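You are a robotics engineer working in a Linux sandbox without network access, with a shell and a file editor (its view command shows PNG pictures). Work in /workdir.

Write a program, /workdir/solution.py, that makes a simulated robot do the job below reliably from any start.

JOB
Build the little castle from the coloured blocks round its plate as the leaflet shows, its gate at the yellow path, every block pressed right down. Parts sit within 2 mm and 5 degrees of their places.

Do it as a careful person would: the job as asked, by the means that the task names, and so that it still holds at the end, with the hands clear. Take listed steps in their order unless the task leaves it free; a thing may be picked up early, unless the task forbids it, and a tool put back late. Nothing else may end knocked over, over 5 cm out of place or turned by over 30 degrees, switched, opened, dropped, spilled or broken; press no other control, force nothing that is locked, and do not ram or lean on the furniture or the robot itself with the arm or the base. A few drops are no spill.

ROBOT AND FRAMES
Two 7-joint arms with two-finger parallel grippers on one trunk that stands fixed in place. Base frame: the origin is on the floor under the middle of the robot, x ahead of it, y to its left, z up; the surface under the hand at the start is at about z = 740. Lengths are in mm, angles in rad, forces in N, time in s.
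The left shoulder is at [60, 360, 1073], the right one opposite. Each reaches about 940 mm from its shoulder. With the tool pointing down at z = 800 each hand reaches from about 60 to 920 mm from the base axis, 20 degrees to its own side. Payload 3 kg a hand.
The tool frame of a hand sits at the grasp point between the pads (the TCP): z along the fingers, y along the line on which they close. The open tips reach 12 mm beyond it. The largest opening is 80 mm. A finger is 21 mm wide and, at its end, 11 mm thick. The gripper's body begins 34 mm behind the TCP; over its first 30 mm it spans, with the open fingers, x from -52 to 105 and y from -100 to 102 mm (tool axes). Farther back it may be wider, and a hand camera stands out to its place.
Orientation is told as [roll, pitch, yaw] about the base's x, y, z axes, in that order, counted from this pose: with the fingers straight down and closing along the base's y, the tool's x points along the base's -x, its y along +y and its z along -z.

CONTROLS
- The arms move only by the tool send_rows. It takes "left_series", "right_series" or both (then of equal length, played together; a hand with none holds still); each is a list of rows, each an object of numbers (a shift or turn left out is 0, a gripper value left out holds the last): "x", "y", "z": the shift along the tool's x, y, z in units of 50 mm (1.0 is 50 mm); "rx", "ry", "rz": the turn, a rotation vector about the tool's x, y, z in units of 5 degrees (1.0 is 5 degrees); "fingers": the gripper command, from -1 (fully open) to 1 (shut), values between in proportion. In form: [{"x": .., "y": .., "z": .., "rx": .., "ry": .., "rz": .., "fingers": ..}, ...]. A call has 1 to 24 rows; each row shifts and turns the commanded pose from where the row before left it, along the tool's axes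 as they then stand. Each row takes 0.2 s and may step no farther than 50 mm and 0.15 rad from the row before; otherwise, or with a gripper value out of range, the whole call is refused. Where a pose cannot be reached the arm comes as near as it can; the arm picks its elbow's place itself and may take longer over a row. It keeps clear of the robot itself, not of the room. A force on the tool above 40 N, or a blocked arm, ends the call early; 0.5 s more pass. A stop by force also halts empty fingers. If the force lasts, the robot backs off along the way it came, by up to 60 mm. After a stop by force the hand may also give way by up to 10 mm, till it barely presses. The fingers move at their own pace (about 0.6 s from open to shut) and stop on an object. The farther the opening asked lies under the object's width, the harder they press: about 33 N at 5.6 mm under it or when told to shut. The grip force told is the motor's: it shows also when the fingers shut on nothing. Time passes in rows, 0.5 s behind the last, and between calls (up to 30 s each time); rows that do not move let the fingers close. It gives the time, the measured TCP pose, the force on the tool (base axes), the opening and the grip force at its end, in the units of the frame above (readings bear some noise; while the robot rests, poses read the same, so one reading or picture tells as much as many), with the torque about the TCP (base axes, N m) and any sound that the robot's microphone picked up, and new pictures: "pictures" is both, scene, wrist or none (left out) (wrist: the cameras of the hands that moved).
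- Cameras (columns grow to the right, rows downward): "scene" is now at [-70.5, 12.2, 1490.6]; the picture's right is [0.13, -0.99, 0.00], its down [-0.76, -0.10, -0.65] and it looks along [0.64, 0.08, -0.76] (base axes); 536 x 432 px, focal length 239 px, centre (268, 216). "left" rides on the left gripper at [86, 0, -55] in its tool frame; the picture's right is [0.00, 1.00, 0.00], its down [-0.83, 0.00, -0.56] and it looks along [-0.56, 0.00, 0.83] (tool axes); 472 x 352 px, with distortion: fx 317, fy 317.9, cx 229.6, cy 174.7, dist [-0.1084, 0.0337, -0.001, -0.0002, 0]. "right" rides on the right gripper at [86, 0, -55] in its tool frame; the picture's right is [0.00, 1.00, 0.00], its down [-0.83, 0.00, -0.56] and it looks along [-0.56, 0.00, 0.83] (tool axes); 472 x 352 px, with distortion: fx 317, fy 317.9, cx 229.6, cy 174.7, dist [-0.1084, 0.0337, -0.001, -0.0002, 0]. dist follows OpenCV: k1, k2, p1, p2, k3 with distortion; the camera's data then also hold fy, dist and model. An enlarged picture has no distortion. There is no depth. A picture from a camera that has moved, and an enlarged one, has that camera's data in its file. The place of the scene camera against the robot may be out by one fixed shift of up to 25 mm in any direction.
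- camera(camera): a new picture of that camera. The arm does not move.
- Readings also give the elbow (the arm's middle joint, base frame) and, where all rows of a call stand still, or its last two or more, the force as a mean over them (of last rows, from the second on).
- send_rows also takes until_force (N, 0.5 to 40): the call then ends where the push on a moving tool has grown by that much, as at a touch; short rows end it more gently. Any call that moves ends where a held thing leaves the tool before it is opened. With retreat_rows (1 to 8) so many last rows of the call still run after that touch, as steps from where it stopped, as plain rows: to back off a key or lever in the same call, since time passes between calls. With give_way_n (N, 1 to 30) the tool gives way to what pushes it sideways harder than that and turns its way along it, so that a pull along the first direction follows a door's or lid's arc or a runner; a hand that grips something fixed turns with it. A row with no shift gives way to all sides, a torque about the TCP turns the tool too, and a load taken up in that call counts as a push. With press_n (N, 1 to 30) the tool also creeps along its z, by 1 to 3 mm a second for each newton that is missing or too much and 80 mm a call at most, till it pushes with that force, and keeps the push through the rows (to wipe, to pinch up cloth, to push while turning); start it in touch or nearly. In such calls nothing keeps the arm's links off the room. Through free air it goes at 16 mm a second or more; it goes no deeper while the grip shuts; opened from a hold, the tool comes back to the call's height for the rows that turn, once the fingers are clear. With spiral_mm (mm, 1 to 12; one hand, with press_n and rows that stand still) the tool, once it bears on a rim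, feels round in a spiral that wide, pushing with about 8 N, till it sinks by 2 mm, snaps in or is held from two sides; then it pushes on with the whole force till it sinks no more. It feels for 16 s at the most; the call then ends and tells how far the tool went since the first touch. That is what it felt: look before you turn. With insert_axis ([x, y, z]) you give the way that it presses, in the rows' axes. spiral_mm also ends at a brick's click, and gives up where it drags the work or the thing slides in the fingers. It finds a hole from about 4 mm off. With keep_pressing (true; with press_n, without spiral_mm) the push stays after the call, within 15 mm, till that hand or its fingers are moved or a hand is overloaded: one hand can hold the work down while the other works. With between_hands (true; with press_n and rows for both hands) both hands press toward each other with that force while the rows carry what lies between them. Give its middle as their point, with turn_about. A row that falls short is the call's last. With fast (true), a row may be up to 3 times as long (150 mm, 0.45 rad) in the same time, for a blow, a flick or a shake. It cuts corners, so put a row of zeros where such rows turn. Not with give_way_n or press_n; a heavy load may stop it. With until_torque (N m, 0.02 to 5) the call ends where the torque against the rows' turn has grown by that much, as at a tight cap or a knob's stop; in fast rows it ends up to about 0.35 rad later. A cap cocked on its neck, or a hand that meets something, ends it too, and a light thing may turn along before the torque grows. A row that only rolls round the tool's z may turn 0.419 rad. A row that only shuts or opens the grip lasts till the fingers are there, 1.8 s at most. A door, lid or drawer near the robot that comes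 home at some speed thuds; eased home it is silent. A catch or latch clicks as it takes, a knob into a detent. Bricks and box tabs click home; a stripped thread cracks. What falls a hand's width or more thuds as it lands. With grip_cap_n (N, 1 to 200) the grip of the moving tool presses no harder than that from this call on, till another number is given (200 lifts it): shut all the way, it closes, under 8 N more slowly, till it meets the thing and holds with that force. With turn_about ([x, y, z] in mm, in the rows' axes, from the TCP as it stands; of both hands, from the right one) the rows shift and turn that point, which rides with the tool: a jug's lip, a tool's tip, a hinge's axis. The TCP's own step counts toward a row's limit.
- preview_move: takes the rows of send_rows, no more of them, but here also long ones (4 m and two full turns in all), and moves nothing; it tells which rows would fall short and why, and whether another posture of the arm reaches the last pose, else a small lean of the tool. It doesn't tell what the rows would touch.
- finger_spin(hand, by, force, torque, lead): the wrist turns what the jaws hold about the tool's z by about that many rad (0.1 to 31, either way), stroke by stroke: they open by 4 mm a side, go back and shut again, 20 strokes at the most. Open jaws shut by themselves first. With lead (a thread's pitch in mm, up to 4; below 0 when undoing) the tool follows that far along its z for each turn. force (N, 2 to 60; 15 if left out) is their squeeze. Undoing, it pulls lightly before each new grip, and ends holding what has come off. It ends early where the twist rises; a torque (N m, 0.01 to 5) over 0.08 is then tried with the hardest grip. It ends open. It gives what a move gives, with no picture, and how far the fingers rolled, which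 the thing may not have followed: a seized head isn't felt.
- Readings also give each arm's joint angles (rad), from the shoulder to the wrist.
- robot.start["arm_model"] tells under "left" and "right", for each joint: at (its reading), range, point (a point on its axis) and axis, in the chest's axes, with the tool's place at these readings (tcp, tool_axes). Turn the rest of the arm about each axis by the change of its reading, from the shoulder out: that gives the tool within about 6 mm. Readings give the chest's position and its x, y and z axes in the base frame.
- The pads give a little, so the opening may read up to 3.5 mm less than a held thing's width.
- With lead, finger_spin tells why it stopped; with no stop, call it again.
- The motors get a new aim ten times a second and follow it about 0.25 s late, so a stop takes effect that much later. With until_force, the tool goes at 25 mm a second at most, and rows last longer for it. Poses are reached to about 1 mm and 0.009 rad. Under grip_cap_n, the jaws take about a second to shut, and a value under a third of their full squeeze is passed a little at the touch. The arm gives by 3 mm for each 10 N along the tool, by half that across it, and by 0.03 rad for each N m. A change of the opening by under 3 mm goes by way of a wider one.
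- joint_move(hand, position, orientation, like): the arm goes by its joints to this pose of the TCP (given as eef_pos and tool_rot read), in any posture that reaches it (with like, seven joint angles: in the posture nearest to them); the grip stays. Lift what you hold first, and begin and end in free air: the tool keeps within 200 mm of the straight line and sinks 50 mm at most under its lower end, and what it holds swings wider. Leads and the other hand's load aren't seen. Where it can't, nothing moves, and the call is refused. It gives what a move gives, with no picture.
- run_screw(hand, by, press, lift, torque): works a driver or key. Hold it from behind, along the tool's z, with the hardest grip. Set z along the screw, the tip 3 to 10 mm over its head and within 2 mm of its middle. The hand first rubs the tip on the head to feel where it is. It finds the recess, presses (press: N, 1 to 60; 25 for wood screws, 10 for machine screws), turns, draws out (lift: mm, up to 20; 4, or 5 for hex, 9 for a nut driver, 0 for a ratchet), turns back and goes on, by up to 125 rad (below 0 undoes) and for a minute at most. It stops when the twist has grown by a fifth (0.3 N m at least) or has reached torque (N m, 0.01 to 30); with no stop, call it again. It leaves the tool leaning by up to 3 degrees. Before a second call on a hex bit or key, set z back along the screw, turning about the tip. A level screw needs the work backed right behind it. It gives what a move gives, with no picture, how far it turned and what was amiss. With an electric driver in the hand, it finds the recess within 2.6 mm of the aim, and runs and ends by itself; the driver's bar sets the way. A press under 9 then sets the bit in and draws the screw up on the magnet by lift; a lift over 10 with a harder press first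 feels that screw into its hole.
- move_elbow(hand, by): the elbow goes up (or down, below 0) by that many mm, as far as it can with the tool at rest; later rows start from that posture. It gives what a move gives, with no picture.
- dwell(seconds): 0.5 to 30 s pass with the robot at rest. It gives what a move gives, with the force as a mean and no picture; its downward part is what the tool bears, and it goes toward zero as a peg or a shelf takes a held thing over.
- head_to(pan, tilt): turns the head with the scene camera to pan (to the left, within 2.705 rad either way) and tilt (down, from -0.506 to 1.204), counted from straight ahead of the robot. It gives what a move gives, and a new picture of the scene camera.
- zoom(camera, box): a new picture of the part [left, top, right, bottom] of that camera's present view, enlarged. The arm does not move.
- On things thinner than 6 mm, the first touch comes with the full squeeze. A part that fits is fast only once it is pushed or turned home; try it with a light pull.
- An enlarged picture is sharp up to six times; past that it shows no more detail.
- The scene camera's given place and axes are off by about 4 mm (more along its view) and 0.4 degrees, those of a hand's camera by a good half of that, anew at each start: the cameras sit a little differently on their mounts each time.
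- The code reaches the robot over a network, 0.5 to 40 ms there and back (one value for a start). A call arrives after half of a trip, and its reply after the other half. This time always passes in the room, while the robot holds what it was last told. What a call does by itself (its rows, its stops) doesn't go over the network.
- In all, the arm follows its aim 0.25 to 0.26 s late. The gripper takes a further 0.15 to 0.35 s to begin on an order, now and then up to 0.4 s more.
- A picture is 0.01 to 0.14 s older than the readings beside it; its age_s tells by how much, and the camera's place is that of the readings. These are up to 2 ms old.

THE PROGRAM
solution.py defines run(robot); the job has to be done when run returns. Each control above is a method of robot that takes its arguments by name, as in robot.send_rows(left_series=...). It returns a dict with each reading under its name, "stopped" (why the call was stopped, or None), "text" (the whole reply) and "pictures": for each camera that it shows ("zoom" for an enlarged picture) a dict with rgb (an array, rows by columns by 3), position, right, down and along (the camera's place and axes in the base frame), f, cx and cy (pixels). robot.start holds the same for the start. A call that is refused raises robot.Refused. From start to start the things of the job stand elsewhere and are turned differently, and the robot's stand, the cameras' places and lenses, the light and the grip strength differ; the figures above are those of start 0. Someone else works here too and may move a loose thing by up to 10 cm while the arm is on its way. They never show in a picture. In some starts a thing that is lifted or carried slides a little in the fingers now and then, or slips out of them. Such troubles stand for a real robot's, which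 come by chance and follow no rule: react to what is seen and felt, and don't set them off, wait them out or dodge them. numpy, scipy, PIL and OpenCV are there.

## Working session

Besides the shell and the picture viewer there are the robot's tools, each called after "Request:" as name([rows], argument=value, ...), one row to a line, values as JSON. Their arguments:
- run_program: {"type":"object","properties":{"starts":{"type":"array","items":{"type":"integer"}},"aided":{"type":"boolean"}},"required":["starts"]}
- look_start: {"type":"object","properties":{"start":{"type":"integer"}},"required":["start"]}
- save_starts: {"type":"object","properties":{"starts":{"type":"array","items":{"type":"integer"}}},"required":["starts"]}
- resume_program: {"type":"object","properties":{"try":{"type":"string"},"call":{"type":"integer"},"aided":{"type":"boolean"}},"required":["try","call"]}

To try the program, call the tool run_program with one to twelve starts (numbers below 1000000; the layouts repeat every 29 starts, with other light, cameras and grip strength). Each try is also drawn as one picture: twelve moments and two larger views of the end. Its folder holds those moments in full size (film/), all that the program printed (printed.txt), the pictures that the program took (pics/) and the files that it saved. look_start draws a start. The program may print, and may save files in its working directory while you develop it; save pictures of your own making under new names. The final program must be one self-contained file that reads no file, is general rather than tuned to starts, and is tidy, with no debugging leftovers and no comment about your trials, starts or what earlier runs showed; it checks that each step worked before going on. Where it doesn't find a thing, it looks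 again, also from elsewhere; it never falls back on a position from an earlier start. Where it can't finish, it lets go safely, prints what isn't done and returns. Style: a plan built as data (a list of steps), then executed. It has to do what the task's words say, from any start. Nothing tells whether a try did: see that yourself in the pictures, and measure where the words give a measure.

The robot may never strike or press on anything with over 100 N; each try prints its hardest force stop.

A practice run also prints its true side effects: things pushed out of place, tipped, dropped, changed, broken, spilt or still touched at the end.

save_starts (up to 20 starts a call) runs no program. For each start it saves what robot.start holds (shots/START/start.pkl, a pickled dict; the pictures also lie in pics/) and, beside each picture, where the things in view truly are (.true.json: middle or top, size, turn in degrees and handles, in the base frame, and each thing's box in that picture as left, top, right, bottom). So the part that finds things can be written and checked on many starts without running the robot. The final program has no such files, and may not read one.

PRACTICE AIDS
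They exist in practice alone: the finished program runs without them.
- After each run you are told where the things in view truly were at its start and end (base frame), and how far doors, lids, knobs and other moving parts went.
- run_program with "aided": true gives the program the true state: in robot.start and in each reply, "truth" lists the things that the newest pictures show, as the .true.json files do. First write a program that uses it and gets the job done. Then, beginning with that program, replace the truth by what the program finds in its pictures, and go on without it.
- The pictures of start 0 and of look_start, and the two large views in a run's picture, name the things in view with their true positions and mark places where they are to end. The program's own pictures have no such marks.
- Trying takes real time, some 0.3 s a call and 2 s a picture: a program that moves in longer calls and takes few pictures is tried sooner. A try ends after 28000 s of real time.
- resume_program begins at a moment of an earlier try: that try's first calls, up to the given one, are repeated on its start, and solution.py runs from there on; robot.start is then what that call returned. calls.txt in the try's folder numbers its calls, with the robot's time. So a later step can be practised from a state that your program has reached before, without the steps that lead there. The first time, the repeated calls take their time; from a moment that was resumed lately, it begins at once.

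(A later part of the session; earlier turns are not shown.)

```bash
cd /workdir; cat src/a_head.py src/c_arm.py
```

```text
"""Build the block castle that the leaflet shows.

The hand cameras are calibrated on the plate, the loose blocks are found by fitting their
outlines, and each is then fetched, measured in the hand, pressed home and checked.
Lengths are in mm, angles in rad, forces in N. Poses are 4 x 4 matrices in the base frame.
"""
import itertools
from collections import Counter, namedtuple
from functools import lru_cache

import cv2
import numpy as np
from scipy import ndimage
from scipy.spatial.transform import Rotation

# What a pixel shows.
WOOD, GREY, RED, GREEN, BLUE, YELLOW, UNSEEN = range(7)
COLOURS = {RED: "red", GREEN: "green", BLUE: "blue", YELLOW: "yellow"}
GUISES = {RED: [RED], GREEN: [GREEN, YELLOW], BLUE: [BLUE], YELLOW: [YELLOW]}  # in the table's warm glow
PATH_GUISES = [YELLOW, WOOD]  # in glare
BACKGROUND = (WOOD, GREY)
WOOD_CHROMA, PLATE_CHROMA = (0.17, 0.48), (-0.025, 0.145)  # redness and yellowness in white light
BLEACHED_RIM = 3.5  # so much of a block's edge may lose its colour in glare or grazing light

# Seen from the path, columns 0..7 run left to right and rows 0..3 front to back.
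# A slot names the first stud that its block covers and the way that the block runs from there.
Slot = namedtuple("Slot", "step colour studs column row course runs")
PLAN = [
    Slot(2, BLUE, 3, 0, 1, 0, "back"),
    Slot(2, BLUE, 3, 7, 1, 0, "back"),
    Slot(3, RED, 3, 0, 0, 0, "across"),
    Slot(3, RED, 3, 5, 0, 0, "across"),
    Slot(4, GREEN, 1, 0, 3, 1, "back"),
    Slot(4, GREEN, 1, 7, 3, 1, "back"),
    Slot(4, YELLOW, 2, 0, 0, 1, "back"),
    Slot(4, YELLOW, 2, 7, 0, 1, "back"),
    Slot(5, GREEN, 2, 1, 0, 1, "across"),
    Slot(5, GREEN, 2, 5, 0, 1, "across"),
    Slot(6, RED, 4, 2, 0, 2, "across"),
    Slot(7, BLUE, 2, 0, 0, 2, "across"),
    Slot(7, BLUE, 2, 6, 0, 2, "across"),
    Slot(8, YELLOW, 1, 0, 0, 3, "across"),
    Slot(8, YELLOW, 2, 3, 0, 3, "across"),
    Slot(8, YELLOW, 1, 7, 0, 3, "across"),
    Slot(9, RED, 1, 0, 0, 4, "across"),
]

# A block's frame lies in the middle of its underside: x along it, z toward the studs.
PITCH = 33.0
WIDTH = 32.1
COURSE = 40.0
HEIGHT = 58.0
STUD_HALF = 13.85

# The plate's frame lies in the middle of its top face: x away from the path, y to the left.
TABLE_Z = 740.0
PLATE_HALF = (93.3, 147.3)
PLATE_THICK = 9.0
FIRST_ROW = -37.2
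PATH_HALF, PATH_DEPTH = 31.1, 38.0

# The leaflet's frame lies in the middle of its lower edge: x toward its back.
LEAFLET_HALF, LEAFLET_LENGTH, LEAFLET_LEAN = 212.0, 300.0, 0.52

PAD_CENTRE = 3.5    # along the tool's z
FINGER_REACH = 12.0
GRIP_HEIGHT = 36.0  # of the TCP in a block: the fingertips clear the studs of the course below
HOVER = 75.0        # above a grasp or a seat, where the hand looks before it goes down
DRAG = 90.0         # how far a block that can't be grasped is slid
MARGIN = 70.0       # from the table's edge to where a block may be put
PAD_HOLD = 0.6      # a block bears this share of the fingers' squeeze without sliding between them
PRESS_FORCE = 16.0  # on a held block
TAMP_FORCES = (22.0, 30.0)
DOWN = np.array([0.0, 0.0, -1.0])
MOVES, MISHAPS = 30, 10  # allowed for one slot


class Mishap(Exception):
    """A step did not go as planned."""


SETBACKS = (Mishap, ValueError, cv2.error)  # the latter two: pictures that give a fit nothing to work on


def kind(thing):
    return thing.colour, thing.studs


# ---------------------------------------------------------------- geometry

def turn(vector):
    return cv2.Rodrigues(np.asarray(vector, float))[0]


def turn_vector(rotation):
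    sine = (rotation - rotation.T)[[2, 0, 1], [1, 2, 0]] / 2
    length = np.linalg.norm(sine)
    angle = np.arctan2(length, (np.trace(rotation) - 1) / 2)
    return sine * angle / length if length > 1e-9 else cv2.Rodrigues(rotation)[0][:, 0]


def cross(a, b):
    return np.array([a[1] * b[2] - a[2] * b[1], a[2] * b[0] - a[0] * b[2], a[0] * b[1] - a[1] * b[0]])


def unit(vector):
    return vector / (np.sqrt(vector @ vector) + 1e-12)


def frame(position=(0, 0, 0), rotation=np.eye(3)):
    pose = np.eye(4)
    pose[:3, :3], pose[:3, 3] = rotation, position
    return pose


def spin(vector):
    return frame(rotation=turn(vector))


def level(x, y, z, yaw):
    return frame((x, y, z), turn((0, 0, yaw)))


def lifted(pose, height):
    return frame((0, 0, height)) @ pose


def lean_of(tool):
    return np.arccos(np.clip(-tool[2, 2], -1, 1))


def way_in(tool):
    """The steepest way down that keeps the pads in their planes."""
    return unit(DOWN + tool[2, 1] * tool[:3, 1])


def backed(tool, distance):
    return frame(-distance * way_in(tool)) @ tool


def inverse(pose):
    return frame(-pose[:3, :3].T @ pose[:3, 3], pose[:3, :3].T)


def transform(pose, points):
    return np.asarray(points, float) @ pose[:3, :3].T + pose[:3, 3]


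def heading(pose):
    return np.arctan2(pose[1, 0], pose[0, 0])


def wrap(angle):
    return (angle + np.pi) % (2 * np.pi) - np.pi


def apart(first, second):
    """The distance and the angle between two poses."""
    step = inverse(first) @ second
    return np.linalg.norm(step[:3, 3]), np.linalg.norm(turn_vector(step[:3, :3]))


def pointing_down(roll, pitch, yaw):
    return turn((0, 0, yaw)) @ turn((0, pitch, 0)) @ turn((roll, 0, 0)) @ np.diag([-1.0, 1.0, -1.0])


def corners(low, high):
    return np.array(list(itertools.product(*zip(low, high))), float)


# A shape is a list of convex parts, each given by its vertices.

def rounded_rectangle(half_x, half_y, radius, z):
    return np.array([(sx * (half_x - radius + radius * np.cos(a)), sy * (half_y - radius + radius * np.sin(a)), z)
                     for sx in (1, -1) for sy in (1, -1) for a in np.linspace(0, np.pi / 2, 3)])


def stud_part(x, y, base):
    angles = np.linspace(0, 2 * np.pi, 24, endpoint=False)
    ring = np.c_[np.cos(angles), np.sin(angles)]
    ring /= (np.abs(ring) ** 2.7).sum(1, keepdims=True) ** (1 / 2.7)
    profile = [(STUD_HALF, 0.0)] + [(STUD_HALF - 7 * (1 - np.cos(a)), 12.3 + 7 * np.sin(a))
                                    for a in np.linspace(0, np.pi / 2, 5)]
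    return np.vstack([np.c_[ring * half + (x, y), np.full(len(ring), base + z)] for half, z in profile])


def half_length(studs):
    return (PITCH * (studs - 1) + WIDTH) / 2


def stud_places(studs):
    return PITCH * (np.arange(studs) - (studs - 1) / 2)


@lru_cache(None)
def block_shape(studs):
    body = np.vstack([rounded_rectangle(half_length(studs) - inset, WIDTH / 2 - inset, 2, z)
                      for inset, z in ((0, 0), (0, COURSE - 2), (2, COURSE))])
    return [body] + [stud_part(x, 0, COURSE) for x in stud_places(studs)]


def surface(low, high, spacing):
    """Points on the faces of a box."""
    axes = [np.linspace(a, b, int(np.ceil((b - a) / spacing)) + 1) for a, b in zip(low, high)]
    points = np.array(list(itertools.product(*axes)))
    return points[((points == low) | (points == high)).any(1)]


@lru_cache(None)
def block_points(studs):
    return surface((-half_length(studs), -WIDTH / 2, 0), (half_length(studs), WIDTH / 2, HEIGHT), 20)


PLATE_SHAPE = [np.vstack([rounded_rectangle(*PLATE_HALF, 3, z) for z in (-0.5, 0.5 - PLATE_THICK)])] + [
    stud_part(FIRST_ROW + PITCH * row, y, 0) for row in range(4) for y in stud_places(8)]
PATH_SHAPE = [corners((-PLATE_HALF[0], -PATH_HALF, 0), (PATH_DEPTH - PLATE_HALF[0], PATH_HALF, 0.1))]
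LEAFLET_SHAPE = [transform(spin((0, LEAFLET_LEAN, 0)),
                           corners((0, -LEAFLET_HALF, 0), (2, LEAFLET_HALF, LEAFLET_LENGTH)))]


class Boxes:
    """Solid boxes, each given as (pose, low corner, high corner)."""

    def __init__(self, boxes):
        self.into = np.array([inverse(pose @ frame(np.add(low, high) / 2)) for pose, low, high in boxes])
        self.half = np.array([np.subtract(high, low) / 2 for _, low, high in boxes])[:, None]

    def local(self, points):
        return points @ self.into[:, :3, :3].transpose(0, 2, 1) + self.into[:, None, :3, 3]

    def distances(self, points):
        """From each box to each point; below zero inside."""
        beyond = np.abs(self.local(points)) - self.half
        return np.sqrt((np.maximum(beyond, 0) ** 2).sum(2)) + np.minimum(beyond.max(2), 0)

    def distance(self, points):
        return self.distances(points).min(0)

    def gaps(self, spheres):
        """From each box to the nearest of the spheres (x, y, z, radius)."""
        return (self.distances(spheres[:, :3]) - spheres[:, 3]).min(1)

    def hide(self, points, eye):
        """Which of the points a box hides from the eye."""
        start = self.local(eye[None])
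        way = self.local(points) - start + 1e-9
        first, second = (-self.half - start) / way, (self.half - start) / way
        enters, leaves = np.minimum(first, second).max(2), np.maximum(first, second).min(2)
        return ((enters < leaves) & (enters < 0.99) & (leaves > 0)).any(0)


class Block:
    """A block of one row of studs, at a pose."""

    def __init__(self, colour, studs, pose):
        self.colour, self.studs, self.pose = colour, studs, pose
        self.shape = block_shape(studs)
        self.examined = False  # from close by and from all sides

    def at(self, pose):
        return Block(self.colour, self.studs, pose)

    def centre(self):
        return transform(self.pose, (0, 0, HEIGHT / 2))

    def standing(self):
        """Whether it stands upright on the table."""
        return self.pose[2, 2] > 0.999 and abs(self.pose[2, 3] - TABLE_Z) < 1

    def remoteness(self):
        """How often it has to be taken up and tilted before its studs are on top."""
        up = self.pose[2, :3]
        if np.abs(up).argmax() == 2:
            return 0 if up[2] > 0 else 2
        return 2 if np.abs(up).argmax() == 1 and self.studs > 2 else 1

    def points(self):
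        return transform(self.pose, block_points(self.studs))

    def crown(self):
        """The shape of whatever is uppermost. Only that keeps its colour: the sides may mirror the table."""
        up = np.sign(self.pose[2, :3]) * np.eye(3)[np.abs(self.pose[2, :3]).argmax()]
        top = (self.shape[0] @ up).max() - 1
        return [part + np.maximum(top - part @ up, 0)[:, None] * up for part in self.shape]

    def boxes(self):
        half, reach = half_length(self.studs), stud_places(self.studs)[-1] + STUD_HALF
        return [(self.pose, (-half, -WIDTH / 2, 0), (half, WIDTH / 2, COURSE)),
                (self.pose, (-reach, -STUD_HALF, COURSE), (reach, STUD_HALF, HEIGHT))]


def boxes_of(blocks):
    return [box for block in blocks for box in block.boxes()]


def without(things, thing):
    return [other for other in things if other is not thing]


# ---------------------------------------------------------------- the arms

NOMINAL_MOUNT = frame((86, 0, -55), turn((0, -0.597, 0)) @ turn((0, 0, np.pi / 2)))
UPPER_ARM, FOREARM, FOREARM_KINK, WRIST_OFFSET, HAND_LENGTH = 326.6, 392.8, 0.212, 88.0, 207.0
OPEN = 80.0
STEEPEST = 1.3  # lean of the tool
ALOFT = 1070.0  # at this height a hand near its shoulder is far from all on the table

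# stretch: from the shoulder; bend: how far the hand is from folding outward; roll: from the middle of its range.
Wrist = namedtuple("Wrist", "centre axis stretch bend roll")


def finger_shape(gap):
    """Both fingers in the tool's frame: each a tip and a shank that flares outward."""
    inner = gap / 2
    tip = corners((-10.5, inner, -5), (10.5, inner + 13, 12))
    shank = np.array([(x, inner + y, z) for x in (-10.5, 10.5)
                      for y, z in ((7, -3), (13, -3), (26, -25), (26, -36), (12, -36))], float)
    return [part * (1, side, 1) for part in (tip, shank) for side in (1, -1)]


@lru_cache(None)
def hand_spheres(gap):
    """The hand as spheres (x, y, z, radius) in the tool's frame."""
    groups = []
    for part in finger_shape(gap):
        between = (part[:, None] + part[None]).reshape(-1, 3) / 2
        groups.append((np.unique(between, axis=0), 0))
    groups += [(surface((-30, -94, -42), (30, 94, -42), 16), 8),
               (surface((-39, -88, -60), (35, 88, -60), 26), 14),
               (surface((-35, -82, -86), (33, 82, -86), 34), 20),
               (surface((-45, -14, -53), (-45, 14, -53), 14), 9),
               (surface((82, -5, -68), (96, 5, -52), 16), 13),
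               (np.array([(40, 0, -90), (62, 0, -77)]), 13),
               (np.array([(0, 0, z) for z in (-120, -160, -200, -250)]), 60),
               (np.array([(52, 52, -135), (52, -52, -135), (-52, 52, -135), (-52, -52, -135)]), 36)]
    return np.vstack([np.c_[points, np.full(len(points), radius)] for points, radius in groups])


class Arm:
    """One arm: where it is, where it was told to be, and how it gets elsewhere."""

    def __init__(self, robot, name):
        self.robot, self.name = robot, name
        self.side = 1 if name == "left" else -1
        self.shoulder = np.array([60.0, 360.0 * self.side, 1073.0])
        self.rest = frame((320, 480 * self.side, ALOFT), pointing_down(0, 0, 0))
        self.mount = NOMINAL_MOUNT
        self.gains = np.ones(3)  # of its camera's colours
        self.load = None  # the block in the fingers, posed in the tool's frame
        self.held_gap = OPEN  # the opening with which it was taken
        self.read(robot.start)
        self.aim = self.tool

    def read(self, reply):
        self.tool = frame(reply[self.name + "_eef_pos"], pointing_down(*reply[self.name + "_tool_rot"]))
        self.gap, self.squeeze = reply[self.name + "_finger_gap"], reply[self.name + "_finger_force"]
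        self.joints = reply[self.name + "_joint angles"]

    def look(self, plate=None):
        """A picture. Given the plate's middle, the camera's colours are first set by its grey."""
        data = self.robot.camera(camera=self.name)["pictures"][self.name]
        if plate is not None:
            self.gains = white_balance(data, plate[:2] - 80, plate[:2] + 80, PLATE_CHROMA)
        return Picture(data, self.gains, self)

    def angles(self, pose):
        """The tool's lean from straight down, its yaw as the wrist counts it, and the middle of that range."""
        lean = unit(cross(DOWN, pose[:3, 2])) * lean_of(pose)
        upright = turn(-lean) @ pose[:3, :3]
        outward = pose[:3, 3] - self.shoulder
        middle = np.arctan2(outward[1], outward[0]) - self.side * np.pi / 4
        return lean, middle + wrap(np.arctan2(-upright[0, 1], upright[1, 1]) - middle), middle

    def wrist(self, pose):
        """The wrist's state for a pose of the tool, with the elbow up."""
        along = pose[:3, 2]
        behind = pose[:3, 3] - HAND_LENGTH * along
        sideways = unit(cross(behind - self.shoulder, DOWN))
        offset = unit(cross(sideways, along))
        for _ in range(2):
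            line = behind + WRIST_OFFSET * offset - self.shoulder
            stretch = np.sqrt(line @ line)
            corner = np.arccos(min((FOREARM ** 2 + stretch ** 2 - UPPER_ARM ** 2) / (2 * FOREARM * stretch), 1))
            forearm = turn(sideways * (corner + FOREARM_KINK)) @ line / stretch
            inward = cross(sideways, forearm)
            bend = along @ inward, along @ sideways
            offset = unit(cross(cross(forearm, max(bend[0], 0.35) * inward + bend[1] * sideways), along))
        roll = np.arctan2(cross(pose[:3, 0], offset) @ along, pose[:3, 0] @ offset)
        return Wrist(self.shoulder + line, cross(along, offset), stretch,
                     bend[0] - min(abs(bend[1]), 0.4), wrap(roll + self.side * np.pi / 4))

    def reaches(self, pose, slack=0.0):
        wrist = self.wrist(pose)
        return (225 - slack < wrist.stretch < 710 + slack and wrist.bend > -0.2 - slack / 50
                and abs(wrist.roll) < 2.65 + slack / 50 and lean_of(pose) < STEEPEST + slack / 50)

    def spheres(self, pose, gap, load=None):
        """The hand, its load, the wrist's fork and the lowest place of the forearm, with the tool at this pose."""
        local = hand_spheres(round(gap))
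        if load is not None:
            local = np.vstack([local, np.pad(load.points(), ((0, 0), (0, 1)))])
        wrist = self.wrist(pose)
        fork = wrist.centre + np.outer((-85, 85), wrist.axis)
        forearm = wrist.centre + np.outer(np.linspace(0, 0.5, 6), self.shoulder - wrist.centre)
        radii = np.r_[local[:, 3], np.full(2, 55 + 50 * lean_of(pose)), np.full(6, 65)]
        return np.c_[np.vstack([transform(pose, local[:, :3]), fork, forearm]), radii]

    def between(self, start, goal, shares):
        """Poses on the straight way from start to goal, turning the way that the wrist allows."""
        (lean, yaw, _), (goal_lean, goal_yaw, _) = self.angles(start), self.angles(goal)
        return [frame(start[:3, 3] + share * (goal[:3, 3] - start[:3, 3]),
                      turn(lean + share * (goal_lean - lean)) @ pointing_down(0, 0, yaw + share * (goal_yaw - yaw)))
                for share in shares]

    def steps(self, start, goal, length, angle):
        """How many steps of this length and angle the way takes."""
        (lean, yaw, _), (goal_lean, goal_yaw, _) = self.angles(start), self.angles(goal)
        turning = np.linalg.norm(goal_lean - lean) + abs(goal_yaw - yaw)
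        return int(np.ceil(max(np.linalg.norm(goal[:3, 3] - start[:3, 3]) / length, turning / angle, 1)))

    def way(self, start, goal, length, angle):
        count = self.steps(start, goal, length, angle)
        return self.between(start, goal, np.arange(1, count + 1) / count)

    def rows(self, poses):
        rows = []
        for before, after in zip([self.aim] + poses, poses):
            step = inverse(before) @ after
            numbers = np.r_[step[:3, 3] / 50, np.degrees(turn_vector(step[:3, :3])) / 5]
            rows.append(dict(zip(("x", "y", "z", "rx", "ry", "rz"), numbers.round(6).tolist())))
        return rows

    def can_follow(self, stations):
        """Whether the robot says that it can pass through these poses in turn."""
        poses = []
        for start, goal in zip([self.aim] + stations, stations):
            poses += self.way(start, goal, 400, 1.2)
        try:
            reply = self.robot.preview_move(**{self.name + "_series": self.rows(poses[:24])})
        except self.robot.Refused:
            return True
        return "fall short" not in reply["text"]

    def send(self, poses, gap=None, **options):
        """Run through the poses, one a row. Gives the reason if the robot stopped early."""
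        for first in range(0, len(poses), 24):
            batch = poses[first:first + 24]
            rows = self.rows(batch)
            if gap is not None:
                rows[0]["fingers"] = 1 - 2 * min(gap, OPEN) / OPEN
            reply = self.robot.send_rows(**{self.name + "_series": rows}, **options)
            self.read(reply)
            short = "out of reach" in reply["text"]
            self.aim = self.tool if reply["stopped"] or short else batch[-1]
            if reply["stopped"] or short:
                return reply["stopped"] or "a pose is out of reach"
        return None

    def move(self, goal, gap=None):
        """Go straight to a pose through free air, starting and ending gently."""
        count = self.steps(self.aim, goal, 31, 0.093) + 1
        shares = np.arange(1, count + 1) / count
        reason = self.send(self.between(self.aim, goal, shares ** 2 * (3 - 2 * shares)), gap)
        if reason:
            raise Mishap(reason)
        if apart(self.tool, goal)[0] > 5:
            self.aim = self.tool

    def trim(self, goal, tolerance):
        """Bring the measured pose over the goal."""
        for _ in range(3):
            shift, error = goal[:3, 3] - self.tool[:3, 3], turn_vector(goal[:3, :3] @ self.tool[:3, :3].T)
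            angle = np.linalg.norm(error)
            if np.hypot(*shift[:2]) < tolerance and angle < 0.018 * tolerance:
                break
            share = 1.0 if angle > 0.02 else 0.5 if angle > 0.006 else 0.0
            self.move(frame(self.aim[:3, 3] + shift * (1, 1, 0), turn(share * error) @ self.aim[:3, :3]))

    def feel(self, direction, stages, force):
        """Advance by stages of (distance, step) till the push has grown by force. Gives whether it did."""
        marks = np.cumsum(np.concatenate([
            np.full(int(np.ceil(distance / step)), distance / np.ceil(distance / step)) for distance, step in stages]))
        reason = self.send([frame(mark * np.array(direction)) @ self.aim for mark in marks], until_force=force)
        if reason and "force" not in reason:
            raise Mishap(reason)
        return bool(reason)

    def fingers(self, gap):
        self.send([self.aim], gap)

    def twist(self):
        """How far the elbow has wandered to one side."""
        return abs(self.joints[2])

    def raise_elbow(self):
        reply = self.robot.move_elbow(hand=self.name, by=150)
        self.read(reply)
        if reply["stopped"]:
            self.aim = self.tool
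            raise Mishap(reply["stopped"])

    def cramped(self):
        """Whether the arm is at the end of its reach or of a joint."""
        ranges = np.array(self.robot.start["arm_model"][self.name]["range"])
        return np.abs(ranges.T - self.joints).min() < 0.03 or not self.reaches(self.aim, 6)

    def aloft(self, goal):
        """A pose high up between the shoulder and the goal, where the arm may swing freely."""
        outward = (goal[:3, 3] - self.shoulder)[:2]
        x, y = self.shoulder[:2] + outward * min(480 / np.linalg.norm(outward), 1)
        _, yaw, middle = self.angles(goal)
        return frame((x, y, ALOFT), pointing_down(0, 0, np.clip(yaw, middle - 2.4, middle + 2.4)))

    def untwist(self, goal):
        """Swing to a pose aloft, if the robot will, with the elbow over the line from the shoulder to the hand."""
        outward = goal[:3, 3] - self.shoulder
        azimuth, yaw = np.arctan2(outward[1], outward[0]), self.angles(goal)[1]
        like = [-self.side * azimuth, -0.6, 0, 2.6, 0, 1.1, self.side * (yaw - azimuth)]
        try:
            reply = self.robot.joint_move(hand=self.name, position=goal[:3, 3].tolist(),
                                          orientation=[0, 0, float(wrap(yaw))], like=[float(angle) for angle in like])
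        except self.robot.Refused:
            return
        self.read(reply)
        self.aim = self.tool if reply["stopped"] else goal
        if reply["stopped"]:
            raise Mishap(reply["stopped"])

    def escape(self):
        """Work the hand straight up, bit by bit if need be, and swing into an easy posture there."""
        for _ in range(20):
            if self.aim[2, 3] < ALOFT - 20:
                self.send(self.way(self.aim, lifted(self.aim, ALOFT - self.aim[2, 3]), 20, 1))
        self.untwist(self.aloft(self.aim))
```

```bash
cd /workdir; cat src/e_build.py | head -420
```

```text
# ---------------------------------------------------------------- choosing moves

# An arm takes a block with the tool at grasp (in the block's frame), its fingers this far open
# beforehand, and brings it to the pose goal.
Move = namedtuple("Move", "arm block grasp opening goal")


def symmetries(studs):
    return [spin((0, 0, quarter * np.pi / 2)) for quarter in (range(4) if studs == 1 else (0, 2))]


def width_across(block, grasp):
    return np.abs(grasp[:3, 1]) @ (2 * half_length(block.studs), WIDTH, HEIGHT)


def crowding(arm, pose, gap, obstacles):
    """How tight the way down to a pose is; infinite if it is blocked or out of reach."""
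    if not (arm.reaches(pose) and arm.reaches(backed(pose, HOVER))):
        return np.inf
    gaps = np.min([obstacles.gaps(arm.spheres(backed(pose, height), gap)) for height in (0, 15, 40)], 0)
    wrist = arm.wrist(pose)
    strain = max(wrist.stretch - 660, 0) + 60 * max(abs(wrist.roll) - 2, 0) + 100 * max(0.2 - wrist.bend, 0)
    return (np.maximum(14 - gaps, 0) ** 2).sum() + strain if gaps.min() > 2 else np.inf


def rate_grasp(site, arm, block, grasp, obstacles):
    """The cost of a grasp, and the opening of the fingers with which it is least."""
    grip = block.pose @ grasp
    openings = {min(width_across(block, grasp) + 2 * margin, OPEN) for margin in (4, 7, 12)}
    cost, opening = min((crowding(arm, grip, opening, obstacles), opening) for opening in openings)
    bumps = sum(distance < 12 and angle < 0.25 for distance, angle in (apart(grip, bump) for bump in site.bumps))
    return cost + 500 * bumps if bumps < 2 else np.inf, opening


def direct_moves(site, block, seat, blocks):
    """The (cost, move) pairs that take an upright block straight to its seat among these blocks."""
    moves = []
    offsets = [offset for offset in (0, 8, -8, 16, -16, 30, -30) if abs(offset) < half_length(block.studs) - 14]
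    for arm in site.arms if block.standing() else []:
        obstacles = site.obstacles(arm, blocks)
        for offset, symmetry in itertools.product(offsets, symmetries(block.studs)):
            grasp = symmetry @ frame((offset, 0, GRIP_HEIGHT), pointing_down(0, 0, 0))
            at_block, opening = rate_grasp(site, arm, block, grasp, obstacles)
            for goal in [seat.pose @ other for other in symmetries(block.studs) if at_block < np.inf]:
                turning = abs(arm.angles(block.pose @ grasp)[1] - arm.angles(goal @ grasp)[1])
                cost = at_block + crowding(arm, goal @ grasp, WIDTH + 10, obstacles) + offset ** 2 / 3 + 5 * turning
                if cost < np.inf:
                    moves.append((cost, Move(arm, block, grasp, opening, goal)))
    return moves


def feasible(site, move):
    """Whether there is a clear way for a move that the arm can follow."""
    arm = move.arm
    grip, release = move.block.pose @ move.grasp, move.goal @ move.grasp
    there = site.route(arm, arm.aim, backed(grip, HOVER), move.opening)
    onward = site.route(arm, backed(grip, HOVER), lifted(release, HOVER), move.opening)
    return there is not None and onward is not None and arm.can_follow(there + [grip] + onward + [release])


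def cheapest(moves, count):
    return sorted((pair for pair in moves if pair[0] < np.inf), key=lambda pair: pair[0])[:count]


def first_feasible(site, moves):
    for _, move in cheapest(moves, 12):
        site.park(without(site.arms, move.arm))
        if feasible(site, move):
            return move
    return None


def seating_move(site, seat, blocks):
    """The best move that takes one of these blocks straight to a seat, if there is any."""
    side = np.sign(round(transform(inverse(site.plate), seat.centre())[1])) * site.plate[:3, 1]
    return first_feasible(site, [(cost - side @ block.centre(), move) for block in blocks
                                 for cost, move in direct_moves(site, block, seat, site.loose)])


@lru_cache(None)
def any_grasps(studs):
    """Grasps from all sides on each pair of faces that the fingers can span."""
    end = half_length(studs) - 12
    spots = {0: [(0, y, z) for y in (-8, 0, 8) for z in (8, 20, 32)] if studs <= 2 else [],
             1: [(x, 0, z) for x in (0, end, -end) for z in (8, 20, 32)],
             2: [(x, y, HEIGHT / 2) for x in stud_places(studs) for y in (-3, 3)]}
    grasps = []
    for axis, sign, angle in itertools.product(range(3), (1, -1), np.radians(np.arange(0, 360, 7.5))):
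        closing = sign * np.eye(3)[axis]
        along = turn(closing * angle) @ np.eye(3)[axis - 1]
        rotation = np.c_[cross(closing, along), closing, along]
        grasps += [frame(spot - PAD_CENTRE * along, rotation) for spot in spots[axis]]
    return np.array(grasps)


def above_table(studs, pose):
    """Which of any_grasps come from above and keep the hand off the table, with the block at this pose."""
    heights, hand = pose[2] @ any_grasps(studs), hand_spheres(round(WIDTH))
    lowest = (heights[:, :3] @ hand[:, :3].T + heights[:, 3:] - hand[:, 3]).min(1)
    return (lowest > TABLE_Z + 2) & (-heights[:, 2] > np.cos(STEEPEST))


def grips(site, arm, block, rest, blocks):
    """The (cost, move) pairs that take a block up from among these blocks so that it can be given this rest."""
    obstacles = site.obstacles(arm, blocks)
    for grasp in any_grasps(block.studs)[above_table(block.studs, block.pose) & above_table(block.studs, rest)]:
        cost, opening = rate_grasp(site, arm, block, grasp, obstacles)
        if cost < np.inf:
            lean = max(lean_of(block.pose @ grasp), lean_of(rest @ grasp))
            off_centre = np.linalg.norm(grasp[:3, 3] - (0, 0, COURSE / 2))
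            yield cost + 60 * lean ** 2 + off_centre, Move(arm, block, grasp, opening, None)


def rests_within(studs, remoteness):
    """The ways of resting that are no more remote than this, the nearest to upright first."""
    rests = sorted((Block(None, studs, rest) for rest in resting(studs)), key=Block.remoteness)
    return [rest.pose for rest in rests if rest.remoteness() <= remoteness]


def handy(site, block, others):
    """Whether a block can go on from where it lies.

    A fallen one must allow a grip that tilts it toward upright. An upright one must be able
    to go straight to the last seat of its kind when the castle has grown that far.
    """
    if not block.standing():
        return any(any(grips(site, arm, block, rest, others + [block]))
                   for rest in rests_within(block.studs, block.remoteness() - 1) for arm in site.arms)
    last = max(number for number, slot in enumerate(PLAN) if kind(slot) == kind(block))
    castle = [site.seat(slot) for slot in PLAN[len(site.built):last]]
    return bool(direct_moves(site, block, site.seat(PLAN[last]), castle + others + [block]))


def free_spots(site, arm, others, near, wanted_room, shunned):
    """Places on the table within an arm's reach that have room around them, the best first."""
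    points = Map(site.table.min((0, 1)), site.table.max((0, 1)), 20.0).points(TABLE_Z + 5).reshape(-1, 3)
    room = Boxes(site.fixtures()[1:] + boxes_of(others)).distance(points)
    margin = np.array([site.margin(point) for point in points])
    radius = np.linalg.norm((points - arm.shoulder)[:, :2], axis=1)
    merit = np.minimum(room, wanted_room) + 0.4 * np.minimum(margin, 150) - 0.06 * np.linalg.norm(points - near, axis=1)
    fitting = (room > 30) & (margin > MARGIN) & (radius > 300) & (radius < 740)
    for block in shunned:
        fitting &= np.linalg.norm(points - block.centre(), axis=1) > 220
    spots = []
    for point in points[fitting][np.argsort(-merit[fitting])]:
        if len(spots) < 14 and all(np.linalg.norm(point - spot) > 60 for spot in spots):
            spots.append(point)
    return spots


def set_downs(site, moves, rest, near, choosy, shunned=()):
    """Spot by spot, the (cost, move) pairs that complete moves of one arm and block by resting it there.

    If choosy, only so that the block is handy. The spots lie well away from the shunned blocks.
    """
    arm, block = moves[0][1][:2]
    others = without(site.loose, block)
    for spot in free_spots(site, arm, others, near, 85 if block.standing() else 150, shunned):
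        options = []
        for yaw in np.radians(np.arange(0, 360, 30)):
            placed = block.at(level(*spot[:2], 0, yaw) @ rest)
            shift = np.linalg.norm(placed.centre() - block.centre())
            if shift < 25 or site.obstacles(arm, others).distances(placed.points())[1:].min() < 15:
                continue
            obstacles = site.obstacles(arm, others + [placed])
            rated = cheapest([(cost + crowding(arm, placed.pose @ move.grasp, release_gap(move), obstacles),
                               move._replace(goal=placed.pose)) for cost, move in moves], 12)
            if rated and (not choosy or handy(site, placed, others)):
                options += rated
        if options:
            yield options


def release_gap(move):
    return min(width_across(move.block, move.grasp) + 12, OPEN)


def relay(site, block, shunned=()):
    """A move that sets a block down where it is handy, as nearly upright as can be; else one that at least tilts it."""
    arms = sorted(site.arms, key=lambda arm: np.linalg.norm(block.centre() - arm.shoulder))
    for choosy, remoteness in ((True, block.remoteness()), (False, block.remoteness() - 1)):
        for rest, arm in itertools.product(rests_within(block.studs, remoteness), arms):
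            moves = cheapest(grips(site, arm, block, rest, site.loose), 20)
            for options in set_downs(site, moves, rest, block.centre(), choosy, shunned) if moves else []:
                move = first_feasible(site, options)
                if move:
                    return move
    return None


def blockers(site, block):
    """The loose blocks that bar grips on this one, first those that do so alone."""
    groups = []
    for rest, arm in itertools.product(rests_within(block.studs, block.remoteness()), site.arms):
        for _, move in cheapest(grips(site, arm, block, rest, [block]), 40):
            grip = block.pose @ move.grasp
            hand = np.vstack([arm.spheres(backed(grip, height), release_gap(move)) for height in (0, 40)])
            groups.append([other for other in without(site.loose, block) if Boxes(other.boxes()).gaps(hand).min() < 4])
    return list(dict.fromkeys(other for group in sorted(groups, key=len) for other in group))


def way_out(site, block):
    """A shift that takes a block into the open, an arm to drag it, and the tool's pose on the block's top."""
    others = without(site.loose, block)
    fixed, loose = Boxes(site.fixtures()[2:] + boxes_of(site.built)), Boxes(site.fixtures()[2:] + boxes_of(others))
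    top = np.r_[block.centre()[:2], block.points()[:, 2].max()]
    yaws, shifts = np.radians(np.arange(0, 360, 15)), []
    for shift in DRAG * np.c_[np.cos(yaws), np.sin(yaws), 0 * yaws]:
        track = [block.points() + share * shift for share in (0, 0.1, 0.3, 0.6, 1)]
        rooms, gaps = ([solids.distance(points).min() for points in track] for solids in (fixed, loose))
        if site.margin(top + shift) > MARGIN and min(rooms) > min(rooms[0] - 3, 10):
            shifts.append((-np.minimum(rooms, 90).sum() - np.minimum(gaps, 20).sum(), shift))
    for _, shift in cheapest(shifts, 6):
        options = []
        for arm in site.arms:
            obstacles = site.obstacles(arm, others)
            for lean, yaw in itertools.product((0, 0.25, 0.5, 0.75), yaws):
                rotation = turn(lean * unit(cross(shift, DOWN))) @ pointing_down(0, 0, yaw)
                tool = frame(top - FINGER_REACH * rotation[:, 2], rotation)
                cost = sum(crowding(arm, frame(share * shift) @ tool, 0, obstacles) for share in (0, 0.5, 1))
                options.append((cost + 60 * lean, (shift, arm, tool)))
        for _, option in cheapest(options, 1):
            return option
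    return None


# ---------------------------------------------------------------- making moves

def let_go(arm, opening, height=HOVER):
    arm.fingers(opening)
    arm.load = None
    arm.move(backed(arm.aim, height))


def pick(site, move):
    arm, block = move.arm, move.block
    site.travel(arm, backed(block.pose @ move.grasp, HOVER), move.opening)
    site.confirm(block, arm.look())
    grip = block.pose @ move.grasp
    arm.move(backed(grip, 50))
    arm.trim(backed(grip, 50), 1.0)
    if arm.feel(way_in(grip), [(50, 5)], 6) and apart(arm.tool, grip)[0] > 4:
        site.bumps.append(grip)
        let_go(arm, move.opening)
        raise Mishap("the fingers met something on their way down")
    arm.fingers(0)
    if not -3.5 < arm.gap - width_across(block, move.grasp) < 1.5:
        let_go(arm, move.opening)
        raise Mishap("the fingers did not close on the block")
    site.loose.remove(block)
    arm.held_gap = arm.gap
    arm.load = block.at(frame((inverse(arm.tool) @ grip)[:3, 3] * (1, 0, 1)) @ inverse(move.grasp))
    arm.move(backed(arm.aim, HOVER))


def measure_load(arm):
    """Find how the block sits in the fingers. Gives whether it is still held as it was taken."""
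    load = fit_held(arm.load, arm.look())
    arm.load = load or arm.load
    return load is not None and arm.gap > arm.held_gap - 2.5


def put_down(site, arm, goal):
    """Set the load on the table."""
    site.travel(arm, lifted(goal @ inverse(arm.load.pose), HOVER))
    measure_load(arm)
    arm.move(lifted(goal @ inverse(arm.load.pose), 50))
    if not arm.feel(DOWN, [(42, 5), (20, 1.25)], 4):
        raise Mishap("the table is not where it should be")
    placed = arm.load.at(goal)
    as_planned = apart(arm.tool @ arm.load.pose, goal)[0] < 6
    let_go(arm, min(arm.gap + 12, OPEN))
    site.loose.append(placed)
    if not as_planned:
        raise Mishap("the block came down on something")


def shy_of_neighbours(site, seat):
    """A small shift that takes a block clear of those that it will touch in its course."""
    shift = np.zeros(3)
    points = seat.points()
    for other in site.built:
        body = Boxes(other.boxes()[:1])
        for way in np.vstack([site.plate[:3, :2].T, -site.plate[:3, :2].T]):
            beside = abs(other.pose[2, 3] - seat.pose[2, 3]) < 5 and body.distance(points).min() < 2
            shift += 3.5 * way * (beside and body.distance(points + 3.5 * way).min() > 3.5)
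    return shift


def press_on(site, arm, seat):
    """Press the load onto the studs of its seat, trying a little to either end if it rides on them."""
    site.travel(arm, lifted(seat.pose @ inverse(arm.load.pose), HOVER))
    shy = frame(shy_of_neighbours(site, seat))
    for offset in (0, 0, 2.5, -2.5):
        held = measure_load(arm)
        seated = seat.pose @ inverse(arm.load.pose) @ frame((offset, 0, 0))
        if not held or lean_of(seated) > 0.2:
            raise Mishap("the block is not in the fingers as it should be")
        arm.move(lifted(shy @ seated, 62))
        if not arm.feel(DOWN, [(37, 5)], 6):
            arm.trim(lifted(seated, 25), 0.5)
            arm.feel(DOWN, [(21, 2.6), (17, 1.25)], min(PRESS_FORCE, PAD_HOLD * arm.squeeze))
        if abs(arm.tool[2, 3] - seated[2, 3]) > 3:
            measure_load(arm)
        height = (arm.tool @ arm.load.pose)[2, 3] - seat.pose[2, 3]
        if height < 9:
            return
        arm.move(lifted(arm.aim, HOVER - height))
    raise Mishap("the block does not go onto its studs")


def tamp(site):
    """Press on the newest block's end studs with the shut fingers, and check by their height that it is right down."""
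    seat = site.built[-1]
    tools = [seat.pose @ symmetry @ frame((0, 0, HEIGHT + FINGER_REACH), pointing_down(0, 0, 0))
             for symmetry in symmetries(seat.studs)]
    arm, tool = min(itertools.product(site.arms, tools), key=lambda pair: (
        not pair[0].reaches(pair[1], 6), np.dot(apart(pair[0].aim, pair[1]), (1, 100))))
    if apart(arm.aim, tool)[0] > 60:
        site.travel(arm, lifted(tool, 45))
    for force in TAMP_FORCES:
        heights = []
        for place in sorted(set(stud_places(seat.studs)[[0, -1]])):
            top = frame(place * seat.pose[:3, 0]) @ tool
            arm.move(lifted(top, 14), 0)
            arm.feel(DOWN, [(9, 3), (20, 1.25)], force)
            heights.append(arm.tool[2, 3] - top[2, 3])
            arm.move(lifted(top, 20))
        if max(heights) < 1:
            break
    arm.move(lifted(tool, 45), WIDTH + 10)
    if np.abs(heights).max() > 1.8:
        site.built.pop()
        raise Mishap("the block does not sit right down in its place")


def drag(site, shift, arm, tool):
    """Slide a block along with the shut fingers pressed on its top."""
    site.surveyed = False
    site.travel(arm, backed(tool, HOVER), 0)
    if arm.feel(way_in(tool), [(HOVER - 10, 5), (25, 1.25)], 4):
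        track = arm.way(arm.aim, frame(shift) @ arm.aim, 5, 1)
        reason = arm.send(track, press_n=5, insert_axis=(DOWN @ tool[:3, :3]).tolist())
        arm.aim = arm.tool
        if reason:
            raise Mishap(reason)
    arm.move(backed(arm.aim, HOVER))


def free_up(site, block):
    """Relay a block, or else one that is in its way, or else drag it. Gives whether any of that could be done."""
    move = relay(site, block)
    for other in [] if move else blockers(site, block)[:4]:
        move = move or relay(site, other, [block])
    if move:
        pick(site, move)
        put_down(site, move.arm, move.goal)
        return True
    way = way_out(site, block)
    if way:
        drag(site, *way)
    return way is not None


def in_trouble(site, block):
    """Whether a block has fallen, or stands where the growing castle would hem it in."""
    near = Boxes(site.fixtures()[1:2]).distance(block.centre()[None])[0] < 110
    return not block.standing() or (near and not handy(site, block, []))


def advance(site, seat):
    """Make one move toward filling a seat."""
    if any(free_up(site, block) for block in site.loose if in_trouble(site, block)):
        return
    blocks = [block for block in site.loose if kind(block) == kind(seat)]
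    move = seating_move(site, seat, blocks)
    if move:
        pick(site, move)
        press_on(site, move.arm, move.block.at(move.goal))
        site.built.append(move.block.at(move.goal))
        let_go(move.arm, WIDTH + 10, 60)
    elif not any(free_up(site, block) for block in sorted(blocks, key=lambda block: apart(block.pose, seat.pose)[0])):
        raise Mishap("the hands can't get at the block" if blocks else "no such block is to be seen")


def free_hand(site, arm):
    """Back a hand off, and set down whatever it still holds."""
    if arm.tool[2, 3] < arm.rest[2, 3] - 50:
        arm.send(arm.way(arm.aim, lifted(arm.aim, 40), 10, 1))
    if arm.cramped():
        arm.escape()
    if arm.load is not None and arm.gap < WIDTH - 8:
        arm.load = None
    if arm.load is not None:
        moves = [(0, Move(arm, arm.load, inverse(arm.load.pose), arm.gap, None))]
        for rest in rests_within(arm.load.studs, 2):
            for options in set_downs(site, moves, rest, arm.tool[:3, 3], False):
                return put_down(site, arm, cheapest(options, 1)[0][1].goal)
        raise Mishap("there is no place to set the block down")


def prepare(site):
    """See to it that the hands are free and that the table is known."""
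    if not site.surveyed:
        for arm in site.arms:
            free_hand(site, arm)
        if not site.calibrated:
            site.find_plate()
        site.survey()


def fill(site, slot):
    """Fill the next slot, with whatever moves that takes. Gives whether that worked."""
    before, mishaps = len(site.built), 0
    for _ in range(MOVES):
        try:
            prepare(site)
            if len(site.built) == before:
```

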